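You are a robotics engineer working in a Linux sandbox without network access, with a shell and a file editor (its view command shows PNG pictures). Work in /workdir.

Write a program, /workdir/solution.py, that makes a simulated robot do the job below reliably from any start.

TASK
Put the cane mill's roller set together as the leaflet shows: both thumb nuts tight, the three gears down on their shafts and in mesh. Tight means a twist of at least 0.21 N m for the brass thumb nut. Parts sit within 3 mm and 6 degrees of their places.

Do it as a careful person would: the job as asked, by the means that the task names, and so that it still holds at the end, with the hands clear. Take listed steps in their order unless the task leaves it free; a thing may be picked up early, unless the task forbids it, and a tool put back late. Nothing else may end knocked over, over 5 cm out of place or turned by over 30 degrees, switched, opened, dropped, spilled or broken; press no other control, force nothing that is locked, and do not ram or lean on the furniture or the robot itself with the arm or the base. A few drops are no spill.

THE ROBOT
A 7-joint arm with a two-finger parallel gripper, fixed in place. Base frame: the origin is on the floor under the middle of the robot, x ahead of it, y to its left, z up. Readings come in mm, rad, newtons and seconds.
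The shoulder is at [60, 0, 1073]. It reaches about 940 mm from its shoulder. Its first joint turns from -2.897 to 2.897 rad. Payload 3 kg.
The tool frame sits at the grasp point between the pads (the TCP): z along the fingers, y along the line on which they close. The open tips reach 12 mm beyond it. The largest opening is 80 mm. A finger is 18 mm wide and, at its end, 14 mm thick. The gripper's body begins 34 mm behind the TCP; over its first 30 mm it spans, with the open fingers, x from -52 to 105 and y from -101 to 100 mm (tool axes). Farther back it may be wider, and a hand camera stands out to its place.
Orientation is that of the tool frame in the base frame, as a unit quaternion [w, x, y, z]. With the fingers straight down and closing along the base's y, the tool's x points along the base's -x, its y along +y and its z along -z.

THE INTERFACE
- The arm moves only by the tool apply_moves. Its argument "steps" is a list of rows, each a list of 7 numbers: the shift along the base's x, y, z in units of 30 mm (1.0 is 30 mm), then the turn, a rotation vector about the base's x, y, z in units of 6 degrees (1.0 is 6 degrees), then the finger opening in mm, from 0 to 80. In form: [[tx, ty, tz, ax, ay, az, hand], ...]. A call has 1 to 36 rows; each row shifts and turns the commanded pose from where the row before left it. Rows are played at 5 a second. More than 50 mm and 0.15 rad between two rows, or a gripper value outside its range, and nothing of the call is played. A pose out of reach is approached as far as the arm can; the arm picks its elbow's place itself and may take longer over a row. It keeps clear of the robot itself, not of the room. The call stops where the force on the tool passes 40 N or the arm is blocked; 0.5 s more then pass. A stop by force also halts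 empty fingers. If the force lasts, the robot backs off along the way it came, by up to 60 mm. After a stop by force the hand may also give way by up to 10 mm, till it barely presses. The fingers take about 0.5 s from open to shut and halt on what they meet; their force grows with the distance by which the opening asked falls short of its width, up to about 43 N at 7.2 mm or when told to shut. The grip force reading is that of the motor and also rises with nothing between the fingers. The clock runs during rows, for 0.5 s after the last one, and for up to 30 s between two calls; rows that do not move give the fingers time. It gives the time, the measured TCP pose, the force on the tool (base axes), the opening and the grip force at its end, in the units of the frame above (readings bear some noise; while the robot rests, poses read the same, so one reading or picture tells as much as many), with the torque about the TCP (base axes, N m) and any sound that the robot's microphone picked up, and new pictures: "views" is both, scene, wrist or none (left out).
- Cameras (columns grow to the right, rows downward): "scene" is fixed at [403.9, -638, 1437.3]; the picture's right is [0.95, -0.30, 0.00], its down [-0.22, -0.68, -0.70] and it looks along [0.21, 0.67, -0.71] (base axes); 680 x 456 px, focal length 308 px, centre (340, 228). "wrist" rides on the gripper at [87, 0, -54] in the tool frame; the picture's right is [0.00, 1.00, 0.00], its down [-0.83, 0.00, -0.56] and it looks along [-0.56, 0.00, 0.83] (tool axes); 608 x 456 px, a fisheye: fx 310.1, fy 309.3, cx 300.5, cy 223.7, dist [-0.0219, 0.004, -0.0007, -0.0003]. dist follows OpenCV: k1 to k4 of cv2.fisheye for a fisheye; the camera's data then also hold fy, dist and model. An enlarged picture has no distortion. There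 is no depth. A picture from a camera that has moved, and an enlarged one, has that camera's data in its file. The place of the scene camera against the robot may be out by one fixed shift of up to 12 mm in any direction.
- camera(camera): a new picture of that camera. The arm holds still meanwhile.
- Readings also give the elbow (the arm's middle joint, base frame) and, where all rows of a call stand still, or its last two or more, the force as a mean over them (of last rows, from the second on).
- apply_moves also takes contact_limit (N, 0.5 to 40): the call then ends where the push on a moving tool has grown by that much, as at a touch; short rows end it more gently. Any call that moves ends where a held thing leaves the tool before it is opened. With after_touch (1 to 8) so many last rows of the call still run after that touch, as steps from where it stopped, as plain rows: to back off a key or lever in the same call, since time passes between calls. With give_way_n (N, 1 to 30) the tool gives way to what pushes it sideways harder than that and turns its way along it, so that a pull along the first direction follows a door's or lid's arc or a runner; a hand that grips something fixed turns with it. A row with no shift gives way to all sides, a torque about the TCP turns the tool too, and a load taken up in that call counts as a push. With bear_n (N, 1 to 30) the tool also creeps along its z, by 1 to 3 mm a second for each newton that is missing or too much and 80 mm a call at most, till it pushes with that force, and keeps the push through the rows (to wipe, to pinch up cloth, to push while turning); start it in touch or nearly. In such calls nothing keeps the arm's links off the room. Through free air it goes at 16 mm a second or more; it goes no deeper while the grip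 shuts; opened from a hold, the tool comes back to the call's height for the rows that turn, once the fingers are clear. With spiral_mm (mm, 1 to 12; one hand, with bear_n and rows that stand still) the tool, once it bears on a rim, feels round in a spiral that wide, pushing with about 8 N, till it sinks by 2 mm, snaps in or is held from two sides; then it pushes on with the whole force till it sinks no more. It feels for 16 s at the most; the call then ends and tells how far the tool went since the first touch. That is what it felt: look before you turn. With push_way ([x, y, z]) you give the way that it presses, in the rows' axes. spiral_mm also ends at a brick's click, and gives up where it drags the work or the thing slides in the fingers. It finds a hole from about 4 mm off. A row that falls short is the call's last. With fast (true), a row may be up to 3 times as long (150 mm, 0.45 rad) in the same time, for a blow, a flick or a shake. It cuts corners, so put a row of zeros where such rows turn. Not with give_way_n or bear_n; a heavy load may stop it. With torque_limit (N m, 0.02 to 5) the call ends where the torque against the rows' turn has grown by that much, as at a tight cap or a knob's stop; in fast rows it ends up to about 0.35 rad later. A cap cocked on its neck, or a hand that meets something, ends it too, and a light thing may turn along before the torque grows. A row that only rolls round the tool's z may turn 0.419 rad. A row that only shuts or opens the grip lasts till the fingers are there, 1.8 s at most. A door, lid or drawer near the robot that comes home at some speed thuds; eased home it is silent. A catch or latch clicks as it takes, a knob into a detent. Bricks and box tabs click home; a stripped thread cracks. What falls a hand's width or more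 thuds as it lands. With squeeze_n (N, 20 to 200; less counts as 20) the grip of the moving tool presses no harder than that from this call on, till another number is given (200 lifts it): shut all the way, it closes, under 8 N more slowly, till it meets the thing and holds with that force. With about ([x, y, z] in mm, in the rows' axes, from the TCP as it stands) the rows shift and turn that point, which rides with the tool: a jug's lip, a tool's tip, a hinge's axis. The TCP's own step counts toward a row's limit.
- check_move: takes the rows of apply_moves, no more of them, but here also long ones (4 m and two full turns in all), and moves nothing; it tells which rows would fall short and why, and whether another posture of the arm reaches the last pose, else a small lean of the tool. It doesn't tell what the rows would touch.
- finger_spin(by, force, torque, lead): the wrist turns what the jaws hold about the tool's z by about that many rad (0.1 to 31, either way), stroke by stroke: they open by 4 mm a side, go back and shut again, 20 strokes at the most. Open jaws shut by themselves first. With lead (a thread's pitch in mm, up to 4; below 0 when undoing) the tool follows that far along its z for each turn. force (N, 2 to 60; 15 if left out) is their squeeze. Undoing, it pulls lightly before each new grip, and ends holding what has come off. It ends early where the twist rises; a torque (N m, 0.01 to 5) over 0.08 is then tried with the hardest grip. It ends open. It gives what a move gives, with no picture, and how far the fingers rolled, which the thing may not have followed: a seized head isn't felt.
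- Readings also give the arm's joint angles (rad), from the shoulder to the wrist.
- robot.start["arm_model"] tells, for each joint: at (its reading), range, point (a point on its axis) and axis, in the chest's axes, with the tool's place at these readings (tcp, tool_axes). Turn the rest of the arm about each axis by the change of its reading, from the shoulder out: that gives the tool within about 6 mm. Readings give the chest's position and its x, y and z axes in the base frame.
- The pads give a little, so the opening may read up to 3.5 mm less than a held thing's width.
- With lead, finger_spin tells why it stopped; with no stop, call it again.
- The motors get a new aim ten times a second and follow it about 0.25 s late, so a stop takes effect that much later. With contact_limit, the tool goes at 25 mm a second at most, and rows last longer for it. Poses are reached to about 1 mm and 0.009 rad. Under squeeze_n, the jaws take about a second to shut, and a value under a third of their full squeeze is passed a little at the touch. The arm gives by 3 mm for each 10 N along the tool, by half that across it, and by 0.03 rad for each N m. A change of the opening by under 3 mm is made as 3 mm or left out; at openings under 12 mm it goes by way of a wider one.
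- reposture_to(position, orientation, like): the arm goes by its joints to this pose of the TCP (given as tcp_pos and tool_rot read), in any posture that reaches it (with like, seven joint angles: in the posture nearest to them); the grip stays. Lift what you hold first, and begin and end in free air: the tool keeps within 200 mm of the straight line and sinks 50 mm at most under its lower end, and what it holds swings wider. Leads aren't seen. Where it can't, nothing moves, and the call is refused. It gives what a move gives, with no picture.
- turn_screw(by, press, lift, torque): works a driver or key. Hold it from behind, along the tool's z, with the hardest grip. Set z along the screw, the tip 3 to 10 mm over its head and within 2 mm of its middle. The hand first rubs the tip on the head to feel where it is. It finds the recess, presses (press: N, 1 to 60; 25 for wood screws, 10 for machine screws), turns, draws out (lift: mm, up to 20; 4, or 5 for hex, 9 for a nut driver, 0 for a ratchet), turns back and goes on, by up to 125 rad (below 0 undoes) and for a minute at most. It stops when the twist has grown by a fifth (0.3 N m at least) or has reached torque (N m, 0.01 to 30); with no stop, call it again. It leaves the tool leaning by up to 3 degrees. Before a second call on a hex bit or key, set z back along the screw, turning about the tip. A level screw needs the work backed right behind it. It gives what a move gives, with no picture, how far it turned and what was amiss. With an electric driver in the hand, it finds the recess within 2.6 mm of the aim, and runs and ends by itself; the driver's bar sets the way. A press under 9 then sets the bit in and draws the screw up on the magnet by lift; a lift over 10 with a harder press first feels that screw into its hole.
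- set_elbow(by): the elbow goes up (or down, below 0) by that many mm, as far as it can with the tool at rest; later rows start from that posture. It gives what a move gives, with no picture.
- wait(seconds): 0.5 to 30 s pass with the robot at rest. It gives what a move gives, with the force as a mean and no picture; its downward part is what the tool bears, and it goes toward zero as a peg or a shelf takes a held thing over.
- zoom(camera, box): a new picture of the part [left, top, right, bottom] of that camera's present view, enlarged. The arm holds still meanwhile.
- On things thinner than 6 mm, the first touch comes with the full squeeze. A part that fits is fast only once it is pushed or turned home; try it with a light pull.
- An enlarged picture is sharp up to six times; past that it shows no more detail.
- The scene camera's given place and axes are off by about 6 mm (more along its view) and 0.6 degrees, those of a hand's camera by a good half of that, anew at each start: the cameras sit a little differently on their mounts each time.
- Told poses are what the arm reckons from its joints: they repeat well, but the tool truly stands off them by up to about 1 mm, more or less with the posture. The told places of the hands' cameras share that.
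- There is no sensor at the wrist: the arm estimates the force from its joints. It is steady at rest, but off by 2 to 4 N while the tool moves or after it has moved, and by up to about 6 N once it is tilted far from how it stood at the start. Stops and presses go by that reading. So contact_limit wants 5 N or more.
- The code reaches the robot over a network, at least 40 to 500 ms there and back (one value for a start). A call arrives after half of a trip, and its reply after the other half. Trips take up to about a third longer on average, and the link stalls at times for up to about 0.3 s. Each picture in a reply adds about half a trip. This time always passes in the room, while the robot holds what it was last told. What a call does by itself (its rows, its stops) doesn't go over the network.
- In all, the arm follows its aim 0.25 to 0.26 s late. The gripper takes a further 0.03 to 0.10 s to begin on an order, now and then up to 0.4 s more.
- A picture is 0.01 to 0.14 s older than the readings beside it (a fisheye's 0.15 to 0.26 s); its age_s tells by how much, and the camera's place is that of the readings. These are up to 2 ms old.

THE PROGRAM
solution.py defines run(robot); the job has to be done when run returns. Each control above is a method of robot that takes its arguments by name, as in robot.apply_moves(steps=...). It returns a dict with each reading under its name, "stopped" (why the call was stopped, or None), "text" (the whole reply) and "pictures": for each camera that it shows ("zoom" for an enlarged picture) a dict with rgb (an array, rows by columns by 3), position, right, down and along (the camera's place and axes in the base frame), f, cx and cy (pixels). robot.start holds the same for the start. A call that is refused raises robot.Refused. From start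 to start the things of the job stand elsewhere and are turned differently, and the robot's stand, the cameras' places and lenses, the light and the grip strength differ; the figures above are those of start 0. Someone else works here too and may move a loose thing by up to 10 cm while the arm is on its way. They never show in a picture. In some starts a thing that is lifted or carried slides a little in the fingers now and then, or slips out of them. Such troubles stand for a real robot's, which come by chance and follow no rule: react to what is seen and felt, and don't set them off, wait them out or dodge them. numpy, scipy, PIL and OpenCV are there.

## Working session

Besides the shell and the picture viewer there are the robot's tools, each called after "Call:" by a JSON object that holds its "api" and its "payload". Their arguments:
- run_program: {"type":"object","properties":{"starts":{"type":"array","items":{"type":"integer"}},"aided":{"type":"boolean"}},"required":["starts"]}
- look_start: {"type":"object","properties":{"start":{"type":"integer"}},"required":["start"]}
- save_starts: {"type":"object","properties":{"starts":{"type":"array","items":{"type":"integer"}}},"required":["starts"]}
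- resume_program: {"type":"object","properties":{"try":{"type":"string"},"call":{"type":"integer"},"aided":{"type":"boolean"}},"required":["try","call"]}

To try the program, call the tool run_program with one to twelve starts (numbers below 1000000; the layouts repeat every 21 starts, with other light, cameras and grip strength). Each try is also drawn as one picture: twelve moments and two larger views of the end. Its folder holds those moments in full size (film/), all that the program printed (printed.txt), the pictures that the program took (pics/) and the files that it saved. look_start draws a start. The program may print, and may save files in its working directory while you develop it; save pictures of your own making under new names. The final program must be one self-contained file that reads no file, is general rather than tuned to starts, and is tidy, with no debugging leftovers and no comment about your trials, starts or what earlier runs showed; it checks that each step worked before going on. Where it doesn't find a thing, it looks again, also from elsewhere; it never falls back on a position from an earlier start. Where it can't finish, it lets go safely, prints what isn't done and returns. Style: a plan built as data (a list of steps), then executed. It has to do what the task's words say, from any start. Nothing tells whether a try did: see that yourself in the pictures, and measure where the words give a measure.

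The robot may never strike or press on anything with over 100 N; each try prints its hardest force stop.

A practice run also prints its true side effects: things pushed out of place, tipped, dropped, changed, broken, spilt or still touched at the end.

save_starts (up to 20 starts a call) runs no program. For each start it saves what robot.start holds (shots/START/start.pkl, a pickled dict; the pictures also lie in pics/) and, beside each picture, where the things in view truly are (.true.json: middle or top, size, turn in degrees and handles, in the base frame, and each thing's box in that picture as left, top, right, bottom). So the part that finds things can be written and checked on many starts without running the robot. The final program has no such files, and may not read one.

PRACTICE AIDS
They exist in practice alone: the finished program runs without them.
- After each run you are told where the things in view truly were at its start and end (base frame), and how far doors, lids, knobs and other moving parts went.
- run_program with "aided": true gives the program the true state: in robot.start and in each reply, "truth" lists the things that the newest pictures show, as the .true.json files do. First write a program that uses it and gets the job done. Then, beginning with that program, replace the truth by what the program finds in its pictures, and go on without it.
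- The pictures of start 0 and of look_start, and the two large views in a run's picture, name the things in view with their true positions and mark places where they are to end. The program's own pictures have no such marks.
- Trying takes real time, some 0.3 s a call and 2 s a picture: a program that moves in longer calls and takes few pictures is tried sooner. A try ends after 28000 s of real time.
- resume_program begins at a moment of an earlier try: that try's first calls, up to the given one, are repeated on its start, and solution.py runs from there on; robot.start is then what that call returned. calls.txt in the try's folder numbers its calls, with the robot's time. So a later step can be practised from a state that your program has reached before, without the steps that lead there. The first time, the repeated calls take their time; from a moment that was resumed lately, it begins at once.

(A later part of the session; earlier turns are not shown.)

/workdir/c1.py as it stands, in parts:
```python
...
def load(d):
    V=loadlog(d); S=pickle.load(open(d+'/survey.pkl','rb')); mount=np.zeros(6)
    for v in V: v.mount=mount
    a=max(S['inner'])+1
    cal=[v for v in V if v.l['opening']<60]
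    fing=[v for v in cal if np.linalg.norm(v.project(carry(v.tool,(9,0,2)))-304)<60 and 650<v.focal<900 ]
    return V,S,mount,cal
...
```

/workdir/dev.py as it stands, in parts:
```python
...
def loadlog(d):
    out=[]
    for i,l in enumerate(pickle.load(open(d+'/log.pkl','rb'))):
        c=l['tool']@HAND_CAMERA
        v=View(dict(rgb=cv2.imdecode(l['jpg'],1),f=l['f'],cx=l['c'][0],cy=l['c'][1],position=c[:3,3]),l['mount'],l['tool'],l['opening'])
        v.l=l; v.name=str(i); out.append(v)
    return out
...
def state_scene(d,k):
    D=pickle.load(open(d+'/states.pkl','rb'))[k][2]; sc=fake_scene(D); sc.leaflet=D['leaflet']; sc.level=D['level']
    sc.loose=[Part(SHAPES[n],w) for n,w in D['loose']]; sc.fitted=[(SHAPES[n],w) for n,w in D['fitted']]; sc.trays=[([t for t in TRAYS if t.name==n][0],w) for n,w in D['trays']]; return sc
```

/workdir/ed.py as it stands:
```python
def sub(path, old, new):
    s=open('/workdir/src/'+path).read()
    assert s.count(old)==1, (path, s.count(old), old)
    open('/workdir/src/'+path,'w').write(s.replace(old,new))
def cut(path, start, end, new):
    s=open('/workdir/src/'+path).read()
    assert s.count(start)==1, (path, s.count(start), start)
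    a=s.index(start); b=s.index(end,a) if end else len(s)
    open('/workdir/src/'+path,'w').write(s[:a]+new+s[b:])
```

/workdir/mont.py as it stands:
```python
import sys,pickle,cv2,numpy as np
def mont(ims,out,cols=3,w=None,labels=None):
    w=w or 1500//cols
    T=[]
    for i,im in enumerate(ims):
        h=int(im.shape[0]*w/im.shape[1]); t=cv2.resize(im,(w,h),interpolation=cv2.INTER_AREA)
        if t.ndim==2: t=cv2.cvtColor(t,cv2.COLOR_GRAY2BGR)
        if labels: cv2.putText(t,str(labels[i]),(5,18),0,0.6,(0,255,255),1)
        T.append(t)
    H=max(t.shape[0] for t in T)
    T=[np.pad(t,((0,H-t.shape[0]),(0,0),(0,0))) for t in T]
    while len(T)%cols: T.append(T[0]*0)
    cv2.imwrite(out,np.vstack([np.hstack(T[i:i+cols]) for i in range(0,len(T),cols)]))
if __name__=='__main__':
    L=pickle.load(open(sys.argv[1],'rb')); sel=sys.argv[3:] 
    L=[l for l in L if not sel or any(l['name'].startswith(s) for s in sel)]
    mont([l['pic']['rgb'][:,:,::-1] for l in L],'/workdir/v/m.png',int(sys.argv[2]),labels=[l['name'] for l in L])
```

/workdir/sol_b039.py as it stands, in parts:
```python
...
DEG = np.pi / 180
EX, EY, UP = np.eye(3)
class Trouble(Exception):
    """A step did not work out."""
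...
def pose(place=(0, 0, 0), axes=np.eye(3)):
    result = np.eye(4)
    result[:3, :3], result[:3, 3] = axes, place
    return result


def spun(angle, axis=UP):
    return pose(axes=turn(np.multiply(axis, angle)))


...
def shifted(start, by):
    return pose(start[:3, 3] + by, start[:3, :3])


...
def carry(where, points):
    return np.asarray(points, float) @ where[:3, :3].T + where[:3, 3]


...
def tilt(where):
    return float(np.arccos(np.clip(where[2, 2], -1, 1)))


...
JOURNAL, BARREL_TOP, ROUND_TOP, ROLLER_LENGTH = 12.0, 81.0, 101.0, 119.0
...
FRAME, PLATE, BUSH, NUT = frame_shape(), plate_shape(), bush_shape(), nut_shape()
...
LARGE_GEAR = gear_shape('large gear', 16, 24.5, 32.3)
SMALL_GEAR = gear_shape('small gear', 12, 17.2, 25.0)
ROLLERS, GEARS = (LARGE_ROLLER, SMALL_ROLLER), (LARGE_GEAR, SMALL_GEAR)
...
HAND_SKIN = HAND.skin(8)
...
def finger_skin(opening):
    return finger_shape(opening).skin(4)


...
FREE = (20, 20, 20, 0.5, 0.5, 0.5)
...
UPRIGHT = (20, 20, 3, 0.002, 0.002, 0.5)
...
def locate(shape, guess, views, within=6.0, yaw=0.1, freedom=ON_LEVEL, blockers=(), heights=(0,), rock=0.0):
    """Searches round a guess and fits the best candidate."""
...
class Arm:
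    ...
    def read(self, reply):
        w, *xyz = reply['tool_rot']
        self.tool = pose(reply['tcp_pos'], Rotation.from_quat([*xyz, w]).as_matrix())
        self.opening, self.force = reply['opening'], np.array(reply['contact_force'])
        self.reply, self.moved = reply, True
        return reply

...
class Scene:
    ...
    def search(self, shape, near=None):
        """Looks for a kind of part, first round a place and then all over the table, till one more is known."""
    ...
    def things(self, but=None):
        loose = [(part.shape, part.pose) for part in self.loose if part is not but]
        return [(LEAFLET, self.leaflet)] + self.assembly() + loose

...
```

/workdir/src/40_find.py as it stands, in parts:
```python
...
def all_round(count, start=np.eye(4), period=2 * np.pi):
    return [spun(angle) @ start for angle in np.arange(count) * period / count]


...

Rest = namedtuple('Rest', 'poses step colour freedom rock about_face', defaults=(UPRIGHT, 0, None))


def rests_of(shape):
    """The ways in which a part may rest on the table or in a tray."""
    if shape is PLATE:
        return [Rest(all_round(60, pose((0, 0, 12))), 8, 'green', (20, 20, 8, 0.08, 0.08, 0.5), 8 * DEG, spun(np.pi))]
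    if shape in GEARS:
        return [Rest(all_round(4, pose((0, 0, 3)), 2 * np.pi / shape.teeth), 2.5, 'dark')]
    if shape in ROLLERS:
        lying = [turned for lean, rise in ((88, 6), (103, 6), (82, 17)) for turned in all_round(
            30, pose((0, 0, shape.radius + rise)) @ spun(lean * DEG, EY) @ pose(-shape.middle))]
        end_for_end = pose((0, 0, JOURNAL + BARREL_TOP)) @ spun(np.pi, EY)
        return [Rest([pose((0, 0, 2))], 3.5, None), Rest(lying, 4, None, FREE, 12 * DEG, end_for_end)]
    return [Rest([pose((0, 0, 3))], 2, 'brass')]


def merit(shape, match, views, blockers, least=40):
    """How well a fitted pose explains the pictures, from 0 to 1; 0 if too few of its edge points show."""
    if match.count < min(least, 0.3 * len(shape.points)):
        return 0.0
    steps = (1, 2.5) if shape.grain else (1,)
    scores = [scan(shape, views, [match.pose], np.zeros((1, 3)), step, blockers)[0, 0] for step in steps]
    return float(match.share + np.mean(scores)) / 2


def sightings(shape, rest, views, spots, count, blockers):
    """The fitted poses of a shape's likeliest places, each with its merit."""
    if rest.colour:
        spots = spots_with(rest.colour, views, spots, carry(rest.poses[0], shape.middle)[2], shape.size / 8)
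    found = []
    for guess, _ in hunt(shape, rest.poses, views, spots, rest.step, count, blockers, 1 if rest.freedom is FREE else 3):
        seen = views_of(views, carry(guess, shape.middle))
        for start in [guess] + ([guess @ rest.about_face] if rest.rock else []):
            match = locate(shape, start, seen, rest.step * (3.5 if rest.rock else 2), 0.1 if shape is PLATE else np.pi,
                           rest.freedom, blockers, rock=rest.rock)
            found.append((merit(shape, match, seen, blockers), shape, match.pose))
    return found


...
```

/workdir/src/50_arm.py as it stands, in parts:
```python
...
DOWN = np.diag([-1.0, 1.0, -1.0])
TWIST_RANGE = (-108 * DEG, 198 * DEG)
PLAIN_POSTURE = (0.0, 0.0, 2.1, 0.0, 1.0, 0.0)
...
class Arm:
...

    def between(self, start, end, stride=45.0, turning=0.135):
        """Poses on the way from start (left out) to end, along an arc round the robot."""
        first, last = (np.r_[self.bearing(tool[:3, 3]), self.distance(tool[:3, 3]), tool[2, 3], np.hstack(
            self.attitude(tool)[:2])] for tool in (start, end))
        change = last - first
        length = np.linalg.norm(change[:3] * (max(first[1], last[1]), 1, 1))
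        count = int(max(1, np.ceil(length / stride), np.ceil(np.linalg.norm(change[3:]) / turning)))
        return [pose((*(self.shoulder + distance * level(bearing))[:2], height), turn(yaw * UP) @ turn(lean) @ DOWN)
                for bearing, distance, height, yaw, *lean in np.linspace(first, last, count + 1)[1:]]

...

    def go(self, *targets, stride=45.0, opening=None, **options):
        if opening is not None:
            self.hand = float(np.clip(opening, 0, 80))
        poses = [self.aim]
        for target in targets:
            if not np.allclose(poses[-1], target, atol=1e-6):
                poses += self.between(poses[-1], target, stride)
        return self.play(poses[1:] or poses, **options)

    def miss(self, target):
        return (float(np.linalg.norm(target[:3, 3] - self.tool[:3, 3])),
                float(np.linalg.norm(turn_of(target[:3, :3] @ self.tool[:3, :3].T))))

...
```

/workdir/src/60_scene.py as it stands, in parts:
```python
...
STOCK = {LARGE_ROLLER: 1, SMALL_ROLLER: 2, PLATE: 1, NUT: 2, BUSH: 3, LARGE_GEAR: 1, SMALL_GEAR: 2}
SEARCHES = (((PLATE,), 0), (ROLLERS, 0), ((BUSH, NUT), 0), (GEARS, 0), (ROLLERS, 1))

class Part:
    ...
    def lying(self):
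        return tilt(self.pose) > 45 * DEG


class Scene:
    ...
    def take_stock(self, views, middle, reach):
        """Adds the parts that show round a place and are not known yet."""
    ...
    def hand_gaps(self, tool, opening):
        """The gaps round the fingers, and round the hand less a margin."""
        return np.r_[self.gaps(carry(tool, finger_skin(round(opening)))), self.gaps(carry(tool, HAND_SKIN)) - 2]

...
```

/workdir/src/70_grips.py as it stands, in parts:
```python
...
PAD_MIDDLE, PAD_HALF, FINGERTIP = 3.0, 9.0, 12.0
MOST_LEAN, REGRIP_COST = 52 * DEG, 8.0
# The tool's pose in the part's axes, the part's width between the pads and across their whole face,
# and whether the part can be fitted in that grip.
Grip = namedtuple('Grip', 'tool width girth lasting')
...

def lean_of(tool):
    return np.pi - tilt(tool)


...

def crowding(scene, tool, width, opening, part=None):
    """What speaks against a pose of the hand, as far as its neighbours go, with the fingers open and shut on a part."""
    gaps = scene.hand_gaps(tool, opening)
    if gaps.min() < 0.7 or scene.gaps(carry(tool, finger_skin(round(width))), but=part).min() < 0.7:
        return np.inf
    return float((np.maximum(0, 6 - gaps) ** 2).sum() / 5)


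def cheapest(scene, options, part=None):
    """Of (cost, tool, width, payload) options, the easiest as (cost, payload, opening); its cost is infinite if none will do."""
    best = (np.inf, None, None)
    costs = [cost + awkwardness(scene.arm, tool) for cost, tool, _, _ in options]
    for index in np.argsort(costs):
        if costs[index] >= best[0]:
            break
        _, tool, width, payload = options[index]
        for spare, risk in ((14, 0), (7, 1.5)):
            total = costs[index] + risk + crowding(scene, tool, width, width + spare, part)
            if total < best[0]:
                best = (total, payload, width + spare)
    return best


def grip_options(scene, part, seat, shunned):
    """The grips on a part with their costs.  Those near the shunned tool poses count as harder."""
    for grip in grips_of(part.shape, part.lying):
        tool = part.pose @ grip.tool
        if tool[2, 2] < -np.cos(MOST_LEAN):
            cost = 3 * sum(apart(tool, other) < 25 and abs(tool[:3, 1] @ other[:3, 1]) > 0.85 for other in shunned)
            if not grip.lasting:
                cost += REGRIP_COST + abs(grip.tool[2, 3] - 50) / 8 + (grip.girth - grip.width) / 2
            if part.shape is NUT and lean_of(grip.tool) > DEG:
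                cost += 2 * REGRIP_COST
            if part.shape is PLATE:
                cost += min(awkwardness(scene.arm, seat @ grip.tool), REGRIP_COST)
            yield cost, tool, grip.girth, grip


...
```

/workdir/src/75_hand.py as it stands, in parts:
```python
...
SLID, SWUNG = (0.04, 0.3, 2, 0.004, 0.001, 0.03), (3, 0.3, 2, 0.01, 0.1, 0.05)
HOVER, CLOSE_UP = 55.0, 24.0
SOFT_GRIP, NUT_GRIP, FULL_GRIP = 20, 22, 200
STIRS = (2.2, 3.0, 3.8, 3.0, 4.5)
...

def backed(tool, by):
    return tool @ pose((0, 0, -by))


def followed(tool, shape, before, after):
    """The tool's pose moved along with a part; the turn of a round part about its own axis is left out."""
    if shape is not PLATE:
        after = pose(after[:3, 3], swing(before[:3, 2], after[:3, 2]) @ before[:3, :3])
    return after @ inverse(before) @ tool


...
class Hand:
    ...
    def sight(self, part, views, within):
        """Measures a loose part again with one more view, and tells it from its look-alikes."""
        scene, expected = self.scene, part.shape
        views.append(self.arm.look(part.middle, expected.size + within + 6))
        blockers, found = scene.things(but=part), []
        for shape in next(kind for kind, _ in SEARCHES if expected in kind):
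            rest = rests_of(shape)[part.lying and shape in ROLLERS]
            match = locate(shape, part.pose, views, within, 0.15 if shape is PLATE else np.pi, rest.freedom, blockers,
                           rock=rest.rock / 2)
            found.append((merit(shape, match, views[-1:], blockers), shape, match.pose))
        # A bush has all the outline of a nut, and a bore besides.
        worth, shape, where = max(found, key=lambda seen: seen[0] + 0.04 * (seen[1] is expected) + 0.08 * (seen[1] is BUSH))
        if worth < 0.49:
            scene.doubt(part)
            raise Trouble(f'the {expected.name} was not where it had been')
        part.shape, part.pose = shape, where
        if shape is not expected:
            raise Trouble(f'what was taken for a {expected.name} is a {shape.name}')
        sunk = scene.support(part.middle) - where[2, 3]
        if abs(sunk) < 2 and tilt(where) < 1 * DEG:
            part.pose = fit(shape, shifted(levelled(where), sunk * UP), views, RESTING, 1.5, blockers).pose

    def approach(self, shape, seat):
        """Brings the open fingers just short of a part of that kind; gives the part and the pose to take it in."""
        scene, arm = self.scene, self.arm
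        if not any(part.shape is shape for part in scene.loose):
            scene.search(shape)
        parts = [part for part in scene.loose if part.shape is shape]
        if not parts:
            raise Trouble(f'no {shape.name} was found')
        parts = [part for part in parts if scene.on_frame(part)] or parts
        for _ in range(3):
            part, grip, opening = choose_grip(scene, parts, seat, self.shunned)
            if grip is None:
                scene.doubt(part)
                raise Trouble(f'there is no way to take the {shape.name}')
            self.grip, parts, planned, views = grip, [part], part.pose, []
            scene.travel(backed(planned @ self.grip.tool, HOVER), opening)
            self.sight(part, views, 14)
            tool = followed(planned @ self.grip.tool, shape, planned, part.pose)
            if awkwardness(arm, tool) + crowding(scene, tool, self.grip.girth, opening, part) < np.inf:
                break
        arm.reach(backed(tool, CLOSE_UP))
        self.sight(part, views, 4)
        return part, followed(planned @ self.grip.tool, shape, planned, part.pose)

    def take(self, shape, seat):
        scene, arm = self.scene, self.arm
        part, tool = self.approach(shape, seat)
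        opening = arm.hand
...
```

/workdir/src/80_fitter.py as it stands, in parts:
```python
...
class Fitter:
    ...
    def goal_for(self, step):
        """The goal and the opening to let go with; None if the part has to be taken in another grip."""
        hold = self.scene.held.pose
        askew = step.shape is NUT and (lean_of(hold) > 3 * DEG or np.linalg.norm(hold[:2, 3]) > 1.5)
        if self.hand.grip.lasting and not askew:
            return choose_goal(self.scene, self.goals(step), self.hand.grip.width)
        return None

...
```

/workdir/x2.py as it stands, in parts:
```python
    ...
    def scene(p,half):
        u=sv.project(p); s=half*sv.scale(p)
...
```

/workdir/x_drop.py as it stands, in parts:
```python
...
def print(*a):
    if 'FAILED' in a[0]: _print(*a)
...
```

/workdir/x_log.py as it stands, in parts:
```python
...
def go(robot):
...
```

```bash
cd /workdir && export OMP_NUM_THREADS=1; cat > c35.py <<'EOF'
from dev import *
import pickle,time,re
CASES=[(216,1012,BUSH,(635,284,757),37),(216,1410,LARGE_GEAR,(498,386,762),13),(216,2025,SMALL_GEAR,(429,320,761),16),(228,1221,SMALL_GEAR,(502,408,759),20),(215,411,NUT,(783,302,754),13),(215,728,BUSH,(791,-56,754),55),(215,1376,SMALL_GEAR,(686,-30,751),180),(220,918,BUSH,(520,351,751),180)]
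def case(s,t,shape,T):
    d='runs/040_start%d'%s; V=loadlog(d); i=next(k for k,v in enumerate(V) if v.l['clock']>t+3)
    S=pickle.load(open(d+'/states.pkl','rb')); L=open(d+'/log.txt').read().split('\n')
    k=sum('=====' in l and int(l.split()[0][1:])<t for l in L)-1
    sc=state_scene(d,k); T=np.array(T,float)
    same=[p for p in sc.loose if p.shape is shape]
    drop=np.array(re.search(r'\[(.*?)\]',next(l for l in L if l.startswith('t%d DROP'%t)))[1].split(),float)
    sc.loose=[p for p in sc.loose if np.linalg.norm(p.middle-T)>20]
    return sc,V[i:i+3],T,drop
if __name__=='__main__':
  for s,t,shape,T,tl in CASES:
    sc,views,T,drop=case(s,t,shape,T); things=sc.things(); rest=rests_of(shape)[0]
    spots=sc.spots(drop,200,rest.step,things)
    F=sightings(shape,rest,views,spots,4,things)
    print(s,shape.name,tl,[(round(w,2),int(np.linalg.norm(carry(p,shape.middle)-T))) for w,_,p in F])
    for w,_,p in F:
        if np.linalg.norm(carry(p,shape.middle)-T)<25:
          for rock in (20,40,60):
            t0=time.time(); m=locate(shape,shifted(p,4*UP),views,8,np.pi,FREE,things,rock=rock*DEG)
            print('    rock',rock,round(merit(shape,m,views,things),2),(carry(m.pose,shape.middle)-T).round(1),round(tilt(m.pose)/DEG),'%.1fs'%(time.time()-t0))
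EOF
python c35.py
```

```text
216 bush 37 [(0.65, 7), (0.12, 29), (0.1, 23)]
    rock 20 0.67 [ 0.7  1.6 -6.4] 13 0.1s
    rock 40 0.67 [ 0.9  2.5 -6.7] 14 0.1s
    rock 60 0.68 [ 1.2  2.4 -6.8] 16 0.2s
    rock 20 0.23 [ -9.2 -27.9  -7.7] 42 0.1s
    rock 40 0.42 [-22.8 -21.3   8.4] 63 0.2s
    rock 60 0.46 [-10.3 -35.3 -13.4] 72 0.1s
216 large gear 13 [(0.4, 7), (0.17, 162), (0.0, 161), (0.13, 142)]
    rock 20 0.75 [-1.1 -0.6 -1.3] 13 0.5s
    rock 40 0.75 [-1.1 -0.6 -1.3] 13 0.4s
    rock 60 0.75 [-1.1 -0.6 -1.3] 13 0.4s
216 small gear 16 [(0.42, 6), (0.25, 99), (0.19, 110), (0.15, 20)]
    rock 20 0.7 [-0.6  0.1 -0.6] 16 0.3s
    rock 40 0.7 [-0.6  0.1 -0.6] 16 0.3s
    rock 60 0.7 [-0.6  0.1 -0.7] 16 0.3s
    rock 20 0.22 [-14.   21.5  -3.9] 28 0.3s
    rock 40 0.23 [-21.2  20.    3. ] 57 0.3s
    rock 60 0.3 [-18.   11.6 -11. ] 84 0.2s
228 small gear 20 [(0.3, 5), (0.11, 181), (0.13, 184), (0.13, 180)]
    rock 20 0.61 [ 0.2  0.4 -0.9] 21 0.3s
    rock 40 0.61 [ 0.2  0.4 -0.9] 21 0.3s
    rock 60 0.61 [ 0.2  0.4 -0.9] 21 0.3s
215 thumb nut 13 [(0.59, 2), (0.32, 128), (0.18, 28), (0.13, 159)]
    rock 20 0.62 [ 4.3  4.4 -6.7] 31 0.2s
    rock 40 0.65 [ 3.2  3.4 -4.2] 36 0.2s
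    rock 60 0.64 [ 4.1  4.4 -5.9] 34 0.2s
215 bush 55 [(0.44, 5)]
    rock 20 0.51 [ 0.3  1.  -2.9] 23 0.2s
    rock 40 0.67 [ 0.  -0.2 -0.6] 58 0.2s
    rock 60 0.67 [-0.  -0.1 -0.5] 58 0.2s
215 small gear 180 [(0.33, 0), (0.2, 358), (0.2, 323), (0.16, 356)]
    rock 20 0.34 [1.5 0.9 3.8] 12 0.4s
    rock 40 0.35 [0.6 1.1 4.7] 12 0.3s
    rock 60 0.39 [0.4 0.1 8.6] 1 0.3s
220 bush 180 [(0.6, 2), (0.31, 63), (0.26, 97), (0.17, 15)]
    rock 20 0.65 [ 2.8 -0.  -7.7] 10 0.1s
    rock 40 0.68 [ 2.9 -0.  -8. ] 8 0.1s
    rock 60 0.66 [ 2.8 -0.  -7.7] 10 0.1s
    rock 20 0.69 [ 0.7  0.6 -3.2] 13 0.2s
    rock 40 0.68 [ 0.6  0.1 -3.2] 13 0.2s
    rock 60 0.68 [ 0.6  0.1 -3.2] 13 0.1s
```

```bash
cd /workdir && export OMP_NUM_THREADS=1; python - <<'EOF'
from ed import *
sub('40_find.py',"""Rest = namedtuple('Rest', 'poses step colour freedom rock about_face', defaults=(UPRIGHT, 0, None))
""","""# Where a search starts from and how finely, how far the part may lie off that, and how much its merit is to be doubted.
Rest = namedtuple('Rest', 'poses step colour freedom rock flips doubt', defaults=(UPRIGHT, 0, (), 0))
""")
cut('40_find.py','def rests_of(shape):','def merit(',"""def rests_of(shape):
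    \"\"\"The ways in which a part may rest on the table or in a tray: first the usual one, then lying or aslant on a rim.\"\"\"
    if shape is PLATE:
        return [Rest(all_round(60, pose((0, 0, 12))), 8, 'green', (20, 20, 8, 0.08, 0.08, 0.5), 8 * DEG, [spun(np.pi)])]
    if shape in ROLLERS:
        lying = [turned for lean, rise in ((88, 6), (103, 6), (82, 17)) for turned in all_round(
            30, pose((0, 0, shape.radius + rise)) @ spun(lean * DEG, EY) @ pose(-shape.middle))]
        end_for_end = pose((0, 0, JOURNAL + BARREL_TOP)) @ spun(np.pi, EY)
        return [Rest([pose((0, 0, 2))], 3.5, None), Rest(lying, 4, None, FREE, 12 * DEG, [end_for_end])]
    if shape in GEARS:
        usual = Rest(all_round(4, pose((0, 0, 3)), 2 * np.pi / shape.teeth), 2.5, 'dark')
    else:
        usual = Rest([pose((0, 0, 3))], 2, 'brass')
    return [usual, Rest([shifted(start, 4 * UP) for start in usual.poses], usual.step, usual.colour, FREE, 50 * DEG, (), 0.13)]


""")
sub('40_find.py',"for start in [guess] + ([guess @ rest.about_face] if rest.rock else []):","for start in [guess] + [guess @ flip for flip in rest.flips]:")
sub('40_find.py',"found.append((merit(shape, match, seen, blockers), shape, match.pose))","found.append((merit(shape, match, seen, blockers) - rest.doubt, shape, match.pose))")
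sub('60_scene.py',"(GEARS, 0), (ROLLERS, 1))","(GEARS, 0), (ROLLERS, 1), ((BUSH, NUT), 1), (GEARS, 1))")
sub('60_scene.py',"        return tilt(self.pose) > 45 * DEG","        return self.shape in ROLLERS and tilt(self.pose) > 45 * DEG")
cut('75_hand.py',"            rest = rests_of(shape)[part.lying and shape in ROLLERS]","        # A bush has all","""            for rest in [rests_of(shape)[part.lying]] if shape in ROLLERS else rests_of(shape):
                guess = part.pose if rest.rock or shape in ROLLERS else pose(part.middle - shape.middle)
                match = locate(shape, guess, views, within, 0.15 if shape is PLATE else np.pi, rest.freedom, blockers,
                               rock=rest.rock * (1 if rest.doubt else 0.5))
                found.append((merit(shape, match, views[-1:], blockers) - rest.doubt, shape, match.pose))
""")
sub('75_hand.py',"""        self.sight(part, views, 4)
        return part, followed(planned @ self.grip.tool, shape, planned, part.pose)
""","""        self.sight(part, views, 4)
        tool = followed(planned @ self.grip.tool, shape, planned, part.pose)
        if arm.miss(tool)[1] > 12 * DEG:
            raise Trouble(f'the {shape.name} lies otherwise than it seemed')
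        return part, tool
""")
sub('75_hand.py',"HOVER, CLOSE_UP = 55.0, 24.0\n","")
sub('75_hand.py',"""def backed(tool, by):
    return tool @ pose((0, 0, -by))


""","")
sub('70_grips.py',"MOST_LEAN, REGRIP_COST = 52 * DEG, 8.0\n","MOST_LEAN, REGRIP_COST = 52 * DEG, 8.0\nHOVER, CLOSE_UP = 55.0, 24.0\n")
sub('70_grips.py',"""def lean_of(tool):""","""def backed(tool, by):
    return tool @ pose((0, 0, -by))


def lean_of(tool):""")
cut('70_grips.py',"def crowding(","def cheapest(",'''def crowding(scene, tool, width, opening, part=None):
    """What speaks against a pose of the hand, as far as its neighbours go.

    The fingers need room open and shut on a part, and the hand on its way there and away.
    """
    gaps = scene.hand_gaps(tool, opening)
    if gaps.min() < 0.7 or scene.gaps(carry(tool, finger_skin(round(width))), but=part).min() < 0.7:
        return np.inf
    for back, rise in ((CLOSE_UP, 0), (HOVER, 0), (HOVER, 35), (HOVER, 70), (0, 35), (0, 70)):
        if scene.gaps(carry(shifted(backed(tool, back), rise * UP), HAND_SKIN)).min() < 2.7:
            return np.inf
    return float((np.maximum(0, 6 - gaps) ** 2).sum() / 5)


''')
sub('70_grips.py',"""            if part.shape is NUT and lean_of(grip.tool) > DEG:
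                cost += 2 * REGRIP_COST
""","""            if part.shape in (NUT, BUSH) and lean_of(grip.tool) > DEG:
                cost += 2 * REGRIP_COST + (lean_of(grip.tool) / (17 * DEG)) ** 2
""")
sub('80_fitter.py',"askew = step.shape is NUT and (lean_of(hold) > 3 * DEG or np.linalg.norm(hold[:2, 3]) > 1.5)","askew = (step.shape in (NUT, BUSH) and lean_of(hold) > 3 * DEG\n                 or step.shape is NUT and np.linalg.norm(hold[:2, 3]) > 1.5)")
sub('50_arm.py',"def between(self, start, end, stride=45.0, turning=0.135):","def between(self, start, end, stride=STRIDE, turning=0.135):")
sub('50_arm.py',"def go(self, *targets, stride=45.0,","def go(self, *targets, stride=STRIDE,")
sub('50_arm.py',"TWIST_RANGE = ","STRIDE = 33.0\nTWIST_RANGE = ")
EOF
./build.sh x_dev.py x_log.py; head -12 dev.py; cat c14.py; cat > c36.py <<'EOF'
from c35 import *
for s,t,shape,T,tl in CASES:
    sc,views,T,drop=case(s,t,shape,T); n=len(sc.loose); t0=time.time()
    sc.take_stock(views,drop,200)
    print(s,shape.name,tl,[(p.shape.name,(p.middle-T).round(1).tolist(),round(tilt(p.pose)/DEG)) for p in sc.loose[n:]],'%.0fs'%(time.time()-t0))
EOF
python c36.py
```

```text
2078 solution.py
"dev helpers: load the library, draw overlays"
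import glob,pickle,sys,os
src=''.join(open(f).read() for f in sorted(glob.glob('/workdir/src/[1-8]*.py')))
exec(compile(src,'lib','exec'))
from mont import mont
np.set_printoptions(precision=2,suppress=True,linewidth=170)
def oldview(l,mount):
    p=l['pic']; A=np.array([p['right'],p['down'],p['along']]).T; R=turn(turn_of(A@HAND_CAMERA[:3,:3].T))
    t=pose((np.array(p['position'])-R@HAND_CAMERA[:3,3]+l['p'])/2,R)
    v=View(p,np.zeros(6) if mount is None else mount,t,l.get('opening',80)); v.name=l['name']; return v
def overlay(v,items,gain=True):
    im=(np.sqrt(v.rgb[:,:,::-1]/255.)*255).astype(np.uint8).copy()
from dev import *
import time
SEATS=[(LARGE_ROLLER,flat(*SHAFTS[0],ROLLER_FOOT))]+[(SMALL_ROLLER,flat(*s,ROLLER_FOOT)) for s in SHAFTS[1:]]+[(PLATE,flat(0,0,POST_TOP))]+[(NUT,flat(*s,POST_TOP+6)) for s in POSTS]+[(BUSH,flat(*s,POST_TOP)) for s in SHAFTS]+[(g,flat(*s,123.3)) for g,s in zip((LARGE_GEAR,SMALL_GEAR,SMALL_GEAR),SHAFTS)]
for s in map(int,sys.argv[1:]):
    sc=stored_scene(s); arm=sc.arm; t0=time.time(); out=[]
    for sh,seat in SEATS:
        P=[p for p in sc.loose if p.shape is sh]; nm=sh.name[0]+sh.name.split()[-1][0]
        try: p,g,op=choose_grip(sc,P,sc.frame@seat,[])
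        except Exception as e: out.append(nm+' NOGRIP'); sc.fitted.append((sh,seat)); continue
        t=p.pose@g.tool; room=np.sort(sc.hand_gaps(t,op)); txt=''
        if lean_of(t)>9*DEG or p.lying or op-g.girth<10 or arm.stretch(t)>712: txt+='%s lean%d tw%d d%d sp%d r%.1f%s'%('L' if p.lying else '',lean_of(t)/DEG,arm.attitude(t)[2]/DEG,arm.stretch(t),op-g.girth,room[0],'' if g.lasting else ' h%d g%d'%(g.tool[2,3],g.girth-g.width))
        sc.loose.remove(p); arm.tool=t
        if not g.lasting:
            sc.held=Part(sh,centred(sh,inverse(g.tool))); r=choose_goal(sc,bench_goals(sc,True),g.width); txt+=' bench %s'%(r and (round(arm.distance(r[0][:3,3])),round(lean_of(r[0]@g.tool)/DEG)),)
        sc.held=Part(sh,inverse(g.tool if sh not in ROLLERS else grip_at((0,0,94),0)))
        n=1 if sh is PLATE else 4 if sh in GEARS else 36
        r=choose_goal(sc,[(0,sc.frame@seat@w) for w in all_round(n)],HANDLES[sh][0])
        if r is None: txt+=' NOGOAL bench %s'%(choose_goal(sc,bench_goals(sc,False),g.width) is not None)
        else:
            t=r[0]@inverse(sc.held.pose); room=np.sort(sc.hand_gaps(t,r[1]))
            if arm.stretch(t)>712 or room[0]<1.2: txt+=' >sp%d d%d r%.1f'%(r[1]-HANDLES[sh][0],arm.stretch(t),room[0])
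        if txt: out.append(nm+' '+txt)
        sc.held=None; sc.fitted.append((sh,seat))
    print(s,' | '.join(out),'(%.0fs)'%(time.time()-t0),flush=True)
216 bush 37 [] 0s
216 large gear 13 [] 0s
216 small gear 16 [] 0s
228 small gear 20 [] 0s
215 thumb nut 13 [] 0s
215 bush 55 [] 0s
215 small gear 180 [] 1s
220 bush 180 [] 0s
```

```bash
cd /workdir && wc -l src/*.py && cat build.sh && cat c35.py && cat c36.py
```

```text
  100 src/10_head.py
  269 src/20_shapes.py
  271 src/30_vision.py
  132 src/40_find.py
  174 src/50_arm.py
  302 src/60_scene.py
  138 src/70_grips.py
  264 src/75_hand.py
  328 src/80_fitter.py
 1978 total
#!/bin/bash
cd /workdir; cat src/[1-8]*.py "$@" > solution.py; python3 -c "import ast;ast.parse(open('solution.py').read())" && wc -l solution.py
from dev import *
import pickle,time,re
CASES=[(216,1012,BUSH,(635,284,757),37),(216,1410,LARGE_GEAR,(498,386,762),13),(216,2025,SMALL_GEAR,(429,320,761),16),(228,1221,SMALL_GEAR,(502,408,759),20),(215,411,NUT,(783,302,754),13),(215,728,BUSH,(791,-56,754),55),(215,1376,SMALL_GEAR,(686,-30,751),180),(220,918,BUSH,(520,351,751),180)]
def case(s,t,shape,T):
    d='runs/040_start%d'%s; V=loadlog(d); i=next(k for k,v in enumerate(V) if v.l['clock']>t+3)
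    S=pickle.load(open(d+'/states.pkl','rb')); L=open(d+'/log.txt').read().split('\n')
    k=sum('=====' in l and int(l.split()[0][1:])<t for l in L)-1
    sc=state_scene(d,k); T=np.array(T,float)
    same=[p for p in sc.loose if p.shape is shape]
    drop=np.array(re.search(r'\[(.*?)\]',next(l for l in L if l.startswith('t%d DROP'%t)))[1].split(),float)
    sc.loose=[p for p in sc.loose if np.linalg.norm(p.middle-T)>20]
    return sc,V[i:i+3],T,drop
if __name__=='__main__':
  for s,t,shape,T,tl in CASES:
    sc,views,T,drop=case(s,t,shape,T); things=sc.things(); rest=rests_of(shape)[0]
    spots=sc.spots(drop,200,rest.step,things)
    F=sightings(shape,rest,views,spots,4,things)
    print(s,shape.name,tl,[(round(w,2),int(np.linalg.norm(carry(p,shape.middle)-T))) for w,_,p in F])
    for w,_,p in F:
        if np.linalg.norm(carry(p,shape.middle)-T)<25:
          for rock in (20,40,60):
            t0=time.time(); m=locate(shape,shifted(p,4*UP),views,8,np.pi,FREE,things,rock=rock*DEG)
            print('    rock',rock,round(merit(shape,m,views,things),2),(carry(m.pose,shape.middle)-T).round(1),round(tilt(m.pose)/DEG),'%.1fs'%(time.time()-t0))
from c35 import *
for s,t,shape,T,tl in CASES:
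    sc,views,T,drop=case(s,t,shape,T); n=len(sc.loose); t0=time.time()
    sc.take_stock(views,drop,200)
    print(s,shape.name,tl,[(p.shape.name,(p.middle-T).round(1).tolist(),round(tilt(p.pose)/DEG)) for p in sc.loose[n:]],'%.0fs'%(time.time()-t0))
```

```bash
cd /workdir && cat src/10_head.py src/20_shapes.py
```

```text
"""Assembles the cane mill's roller set in the order of its leaflet.

Every part is found by matching its edges in the hand camera's pictures, taken,
measured again in the fingers, and felt into its place.  Units: mm, rad, N.
"""
import functools
import itertools
from collections import namedtuple

import cv2
import numpy as np
from scipy.optimize import least_squares
from scipy.spatial.transform import Rotation

DEG = np.pi / 180
EX, EY, UP = np.eye(3)


class Trouble(Exception):
    """A step did not work out."""


# ---------------------------------------------------------------- poses

def turn(vector):
    return cv2.Rodrigues(np.asarray(vector, float))[0]


def turn_of(axes):
    return Rotation.from_matrix(axes).as_rotvec()


def pose(place=(0, 0, 0), axes=np.eye(3)):
    result = np.eye(4)
    result[:3, :3], result[:3, 3] = axes, place
    return result


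def spun(angle, axis=UP):
    return pose(axes=turn(np.multiply(axis, angle)))


def flat(x, y, z, yaw=0.0):
    return pose((x, y, z), turn((0, 0, yaw)))


def levelled(where):
    return flat(*where[:3, 3], heading(where[:3, 0]))


def shifted(start, by):
    return pose(start[:3, 3] + by, start[:3, :3])


def inverse(forward):
    return pose(-forward[:3, :3].T @ forward[:3, 3], forward[:3, :3].T)


def carry(where, points):
    return np.asarray(points, float) @ where[:3, :3].T + where[:3, 3]


def unit(vector):
    return vector / np.maximum(np.linalg.norm(vector, axis=-1, keepdims=True), 1e-9)


def heading(vector):
    return float(np.arctan2(vector[1], vector[0]))


def level(angle):
    return np.array([np.cos(angle), np.sin(angle), 0.0])


def wrap(angle, period=2 * np.pi):
    return (angle + period / 2) % period - period / 2


def tilt(where):
    return float(np.arccos(np.clip(where[2, 2], -1, 1)))


def apart(one, other):
    """Level distance between two poses."""
    return float(np.linalg.norm(one[:2, 3] - other[:2, 3]))


def swing(source, target):
    """The shortest rotation that takes one direction to another."""
    normal = np.cross(source, target)
    return turn(unit(normal) * np.arctan2(np.linalg.norm(normal), source @ target))


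def span(half, step):
    count = int(round(half / step))
    return np.arange(-count, count + 1) * step


def square_grid(half, step):
    return np.array([(x, y, 0.0) for x in span(half, step) for y in span(half, step)])


# ---------------------------------------------------------------- the parts' shapes

class Shape:
    """The edges and solids of a thing, in its own axes."""

    def __init__(self, name, period=None):
        self.name, self.period = name, period
        self.points = np.zeros((0, 3))
        self.tangents = np.zeros((0, 3))
        self.tubes, self.outlined, self.toothed, self.boxes, self.patches = [], [], [], [], []
        self.grain = None

    def add(self, points, tangents):
        self.points = np.vstack([self.points, points])
        self.tangents = np.vstack([self.tangents, unit(np.asarray(tangents, float))])
        return self

    def ring(self, radius, z, count, at=(0, 0)):
        angle = np.arange(count) * 2 * np.pi / count
        cos, sin = np.cos(angle), np.sin(angle)
        return self.add(np.c_[at[0] + radius * cos, at[1] + radius * sin, np.full(count, z)],
                        np.c_[-sin, cos, np.zeros(count)])

    def line(self, start, end, count):
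        start, end = np.array(start, float), np.array(end, float)
        share = (np.arange(count) + 1) / (count + 1)
        return self.add(start + np.outer(share, end - start), np.tile(end - start, (count, 1)))

    def rectangle(self, half_x, half_y, z, counts, at=(0, 0)):
        x, y = at
        for side in (-1, 1):
            self.line((x - half_x, y + side * half_y, z), (x + half_x, y + side * half_y, z), counts[0])
            self.line((x + side * half_x, y - half_y, z), (x + side * half_x, y + half_y, z), counts[1])
        return self

    def tube(self, radius, low, high, outline=0, at=(0, 0)):
        self.tubes.append((np.array(at, float), radius, low, high))
        if outline:
            self.outlined.append((np.array(at, float), radius, np.linspace(low, high, outline + 2)[1:-1]))
        return self

    def box(self, low, high):
        self.boxes.append((np.array(low, float), np.array(high, float)))
        return self

    def patch(self, colour, xs, ys, zs):
        self.patches.append((colour, np.array(list(itertools.product(xs, ys, zs)), float)))
        return self

    def round_patch(self, colour, radius, z, middles=((0, 0),)):
        points = [(*at, z) + radius * level(angle) for at in middles for angle in np.arange(8) * np.pi / 4]
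        self.patches.append((colour, np.array(points)))
        return self

    def hides(self, points, eye, slack=-0.45):
        """Which points the solids hide from the eye, both in the shape's axes."""
        ray = eye - points
        ray = np.where(np.abs(ray) < 1e-6, 1e-6, ray)
        hidden = np.zeros(len(points), bool)
        for low, high in self.boxes:
            a, b = (low - slack - points) / ray, (high + slack - points) / ray
            hidden |= np.maximum(np.minimum(a, b).max(1), 0) < np.minimum(np.maximum(a, b).min(1), 1)
        square = (ray[:, :2] ** 2).sum(1)
        for at, radius, low, high in self.tubes:
            offset = points[:, :2] - at
            middle = -(offset * ray[:, :2]).sum(1) / square
            half = np.sqrt(np.maximum(middle ** 2 - ((offset ** 2).sum(1) - (radius + slack) ** 2) / square, 0))
            a, b = (low - slack - points[:, 2]) / ray[:, 2], (high + slack - points[:, 2]) / ray[:, 2]
            enter = np.maximum(np.maximum(middle - half, np.minimum(a, b)), 0)
            hidden |= enter < np.minimum(np.minimum(middle + half, np.maximum(a, b)), 1)
        return hidden

    def gap(self, points):
        """Distance of points, in the shape's axes, from its solids."""
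        gaps = [np.linalg.norm(np.maximum(np.maximum(low - points, points - high), 0), axis=1)
                for low, high in self.boxes]
        for at, radius, low, high in self.tubes + self.toothed:
            across = np.linalg.norm(points[:, :2] - at, axis=1) - radius
            along = np.maximum(low - points[:, 2], points[:, 2] - high)
            gaps.append(np.hypot(np.maximum(across, 0), np.maximum(along, 0)))
        return np.min(gaps, axis=0)

    def cloud(self):
        return self.skin(8)

    def middle(self):
        return (self.cloud.min(0) + self.cloud.max(0)) / 2

    def size(self):
        """How far the solids reach from the middle."""
        return float(np.linalg.norm(self.cloud - self.middle, axis=1).max())

    def skin(self, spacing):
        """Points all over the solids."""
        def steps(low, high):
            return np.linspace(low, high, int(np.ceil((high - low) / spacing)) + 1)
        clouds = []
        for low, high in self.boxes:
            grid = np.array(list(itertools.product(*map(steps, low, high))))
            clouds.append(grid[((grid == low) | (grid == high)).any(1)])
        for at, radius, low, high in self.tubes + self.toothed:
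            rim = [radius * level(arc / radius) for arc in steps(0, 2 * np.pi * radius)]
            clouds += [np.add(rim, (*at, z)) for z in steps(low, high)]
        return np.vstack(clouds)

    def edges(self, where, eye):
        """The edge points and their directions that show from the eye, in the base frame."""
        eye = carry(inverse(where), eye)
        points, tangents = [self.points], [self.tangents]
        for at, radius, heights in self.outlined:
            toward = eye[:2] - at
            if np.linalg.norm(toward) > 1.3 * radius:
                spread = np.arccos(radius / np.linalg.norm(toward))
                for side in (-spread, spread):
                    rim = at + radius * level(heading(toward) + side)[:2]
                    points.append(np.c_[np.tile(rim, (len(heights), 1)), heights])
                    tangents.append(np.tile(UP, (len(heights), 1)))
        points, tangents = np.vstack(points), np.vstack(tangents)
        shown = ~self.hides(points, eye)
        return carry(where, points[shown]), tangents[shown] @ where[:3, :3].T


# The frame's axes: x through its posts, z = 0 on the table.
POSTS = ((90, 0), (-90, 0))
SHAFTS = ((0, 20), (36, -16), (-36, -16))
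BASE_TOP, BEARING_TOP, POST_TOP, STUD_TOP = 20.0, 33.0, 108.2, 121.2
ROLLER_FOOT = 22.3
JOURNAL, BARREL_TOP, ROUND_TOP, ROLLER_LENGTH = 12.0, 81.0, 101.0, 119.0
PLATE_THICK, TAB_Y, TAB_TOP = 6.0, -49.0, 30.0
BUSH_BODY, BUSH_HEIGHT = 6.0, 14.0
NUT_HEIGHT = 17.5
GEAR_THICK, GEAR_HEIGHT = 12.0, 22.0
TRAY_FLOOR, TRAY_RIM = 4.0, 16.0


def frame_shape():
    shape = Shape('frame', 2 * np.pi).box((-110, -60, 0), (110, 62, BASE_TOP))
    for at in SHAFTS:
        shape.ring(13.9, BEARING_TOP - 0.2, 36, at).ring(7.45, BEARING_TOP, 20, at)
        shape.tube(14, BASE_TOP, BEARING_TOP - 0.2, at=at)
    for at in POSTS:
        shape.ring(9, POST_TOP, 28, at).tube(9, BASE_TOP, POST_TOP, 8, at)
        shape.ring(3.1, STUD_TOP, 10, at).tube(3.8, POST_TOP, STUD_TOP - 0.8, at=at)
    return shape.patch('green', span(102, 34), (-52, 54), [BASE_TOP]).round_patch('brass', 11, BEARING_TOP, SHAFTS)


def roller_shape(name, radius, rim, fluted):
    shape = Shape(name, np.pi / 2)
    shape.radius, shape.grain = radius, Shape('barrel').tube(radius - 0.4, JOURNAL, BARREL_TOP)
    for z in np.linspace(JOURNAL + 7, BARREL_TOP - 7, 8):
        shape.grain.ring(radius - 0.8, z, 15)
    if fluted:
        shape.grain.tangents[:] = UP
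    shape.tube(radius - 0.4, JOURNAL, BARREL_TOP, 16).ring(rim, BARREL_TOP, 48).ring(rim, JOURNAL, 32)
    shape.tube(7, 0, JOURNAL, 3).ring(6.7, 0, 12)
    shape.tube(7, BARREL_TOP, ROUND_TOP, 6).ring(7, ROUND_TOP, 12)
    shape.box((-5, -5, ROUND_TOP), (5, 5, ROLLER_LENGTH - 1.5))
    shape.rectangle(3.45, 3.45, ROLLER_LENGTH, (3, 3)).rectangle(5, 5, ROLLER_LENGTH - 1.5, (4, 4))
    for x, y in itertools.product((-5, 5), repeat=2):
        shape.line((x, y, ROUND_TOP), (x, y, ROLLER_LENGTH - 1.5), 5)
    return shape


def plate_shape():
    shape = Shape('bearing plate', 2 * np.pi)
    shape.box((-108, -54, 0), (108, 50, PLATE_THICK)).box((-18, -54, PLATE_THICK), (18, -44, TAB_TOP))
    shape.rectangle(107.85, 51.8, PLATE_THICK, (26, 13), (0, -2)).rectangle(18, 5, TAB_TOP - 0.4, (6, 2), (0, TAB_Y))
    for at in SHAFTS:
        shape.ring(11.9, PLATE_THICK, 28, at)
    for at in POSTS:
        shape.ring(4.6, PLATE_THICK, 18, at)
    return shape.patch('green', span(100, 25), (-38, 42), [PLATE_THICK])


def bush_shape():
    shape = Shape('bush').tube(11.5, 0, BUSH_BODY, 2).tube(16, BUSH_BODY, BUSH_HEIGHT - 0.4, 4)
    shape.round_patch('brass', 11, BUSH_HEIGHT / 2)
    return shape.ring(15.8, BUSH_HEIGHT - 0.1, 44).ring(7.85, BUSH_HEIGHT, 28).ring(15.9, BUSH_BODY + 0.1, 36)


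def nut_shape():
    shape = Shape('thumb nut').tube(10, 0, 5).tube(14.8, 5, NUT_HEIGHT - 0.5, 5)
    shape.round_patch('brass', 9, NUT_HEIGHT / 2)
    return shape.ring(14.0, NUT_HEIGHT, 56).ring(14.6, 5.2, 24)


def gear_shape(name, teeth, root, tip):
    shape = Shape(name, np.pi / 2)
    shape.teeth, shape.toothed = teeth, [(np.zeros(2), tip, 0, GEAR_THICK)]
    shape.round_patch('dark', root - 2, GEAR_THICK)
    shape.tube(root, 0, GEAR_THICK).tube(12, GEAR_THICK, GEAR_HEIGHT - 0.6).ring(11.5, GEAR_HEIGHT, 24)
    shape.rectangle(5.43, 5.43, GEAR_HEIGHT, (6, 6))
    top = GEAR_THICK * UP
    for angle in np.arange(teeth) * 2 * np.pi / teeth:
        out, side, between = level(angle), level(angle + np.pi / 2), angle + np.pi / teeth
        shape.add([tip * out + top, root * level(between) + top], [side, level(between + np.pi / 2)])
        for flank in (-side, side):
            shape.add([(root + 2.5) * out + 2.45 * flank + top, (tip - 1.5) * out + 1.55 * flank + top],
                      [out, out - 0.4 * flank])
    return shape


def tray_shape(name, rings=(), rails=()):
    shape = Shape(name, 2 * np.pi)
    for side in (-1, 1):
        shape.line((-125, side * 154.5, 15), (125, side * 154.5, 15), 28)
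        shape.line((side * 139.5, -140, 15), (side * 139.5, 140, 15), 30)
        shape.box((-139, side * 152 - 2.5, 0), (139, side * 152 + 2.5, TRAY_RIM - 1))
        shape.box((side * 137 - 2.5, -154, 0), (side * 137 + 2.5, 154, TRAY_RIM - 1))
    for at in rings:
        shape.tube(19.5, TRAY_FLOOR, 17, at=at).ring(19.3, 17, 20, at).ring(8, 17, 10, at)
    for x in rails:
        shape.box((x - 5, 20, TRAY_FLOOR), (x + 5, 120, TRAY_RIM)).rectangle(5, 50, TRAY_RIM, (2, 20), (x, 70))
    shape.grain = shape
    return shape


def leaflet_shape():
    """The leaflet in the axes of its lower edge, with y leading behind it."""
    shape = Shape('leaflet', 2 * np.pi).line((-210, 0, 1), (210, 0, 1), 40)
    for x in (-210, 210):
        shape.line((x, 0, 1), (x, 134, 265), 24)
    for low in range(0, 265, 14):
        shape.box((-210, low * 134 / 265 + 1, low), (210, 195, low + 14))
    return shape


def corner_shape():
    """The table's front corner at the wall: x runs along the front edge to the right, y to the back."""
    shape = Shape('table corner', 2 * np.pi).line((0, 0, 0), (700, 0, 0), 50).line((0, 0, 0), (0, 450, 0), 60)
    return shape.patch('red', [0], span(200, 50) + 150, (15, 40))


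@functools.cache
def finger_shape(opening):
    """Both fingers in the tool's axes, with the edges of their tips that face the camera."""
    shape = Shape('fingers')
    for side in (-1, 1):
        inner, seam, outer = side * (opening / 2 + np.array([0, 9.3, 14]))
        shape.line((9, inner, 9.3), (9, outer, 9.3), 14).line((9, seam, -6), (9, seam, 9), 8)
        for half, near, far, back, front in ((9, 0, 14, -7, 12), (10.5, 2, 19, -18, -7), (10.5, 7, 27, -36, -18)):
            near, far = sorted((side * (opening / 2 + near), side * (opening / 2 + far)))
            shape.box((-half, near, back), (half, far, front))
    return shape


FRAME, PLATE, BUSH, NUT = frame_shape(), plate_shape(), bush_shape(), nut_shape()
LEAFLET, CORNER = leaflet_shape(), corner_shape()
TRAYS = (tray_shape('roller tray', rings=((-60, 75), (60, 90), (60, -20))), tray_shape('gear tray', rails=(-65, 65)))
TRAY_BOTTOM = Shape('tray bottom').box((-138, -153, 0), (138, 153, TRAY_FLOOR))
LARGE_ROLLER = roller_shape('large roller', 27.0, 26.2, fluted=True)
SMALL_ROLLER = roller_shape('small roller', 21.0, 20.3, fluted=False)
LARGE_GEAR = gear_shape('large gear', 16, 24.5, 32.3)
SMALL_GEAR = gear_shape('small gear', 12, 17.2, 25.0)
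ROLLERS, GEARS = (LARGE_ROLLER, SMALL_ROLLER), (LARGE_GEAR, SMALL_GEAR)
PALM = Shape('palm').box((-21, -103, -105), (21, 103, -34))
HAND = Shape('hand').box((-23, -105, -105), (23, 105, -32)).box((-54, -19, -82), (-23, 19, -40))
HAND.box((23, -18, -96), (108, 18, -33)).tube(90, -140, -102).tube(60, -260, -140)
HAND_SKIN = HAND.skin(8)


@functools.cache
def finger_skin(opening):
    return finger_shape(opening).skin(4)
```

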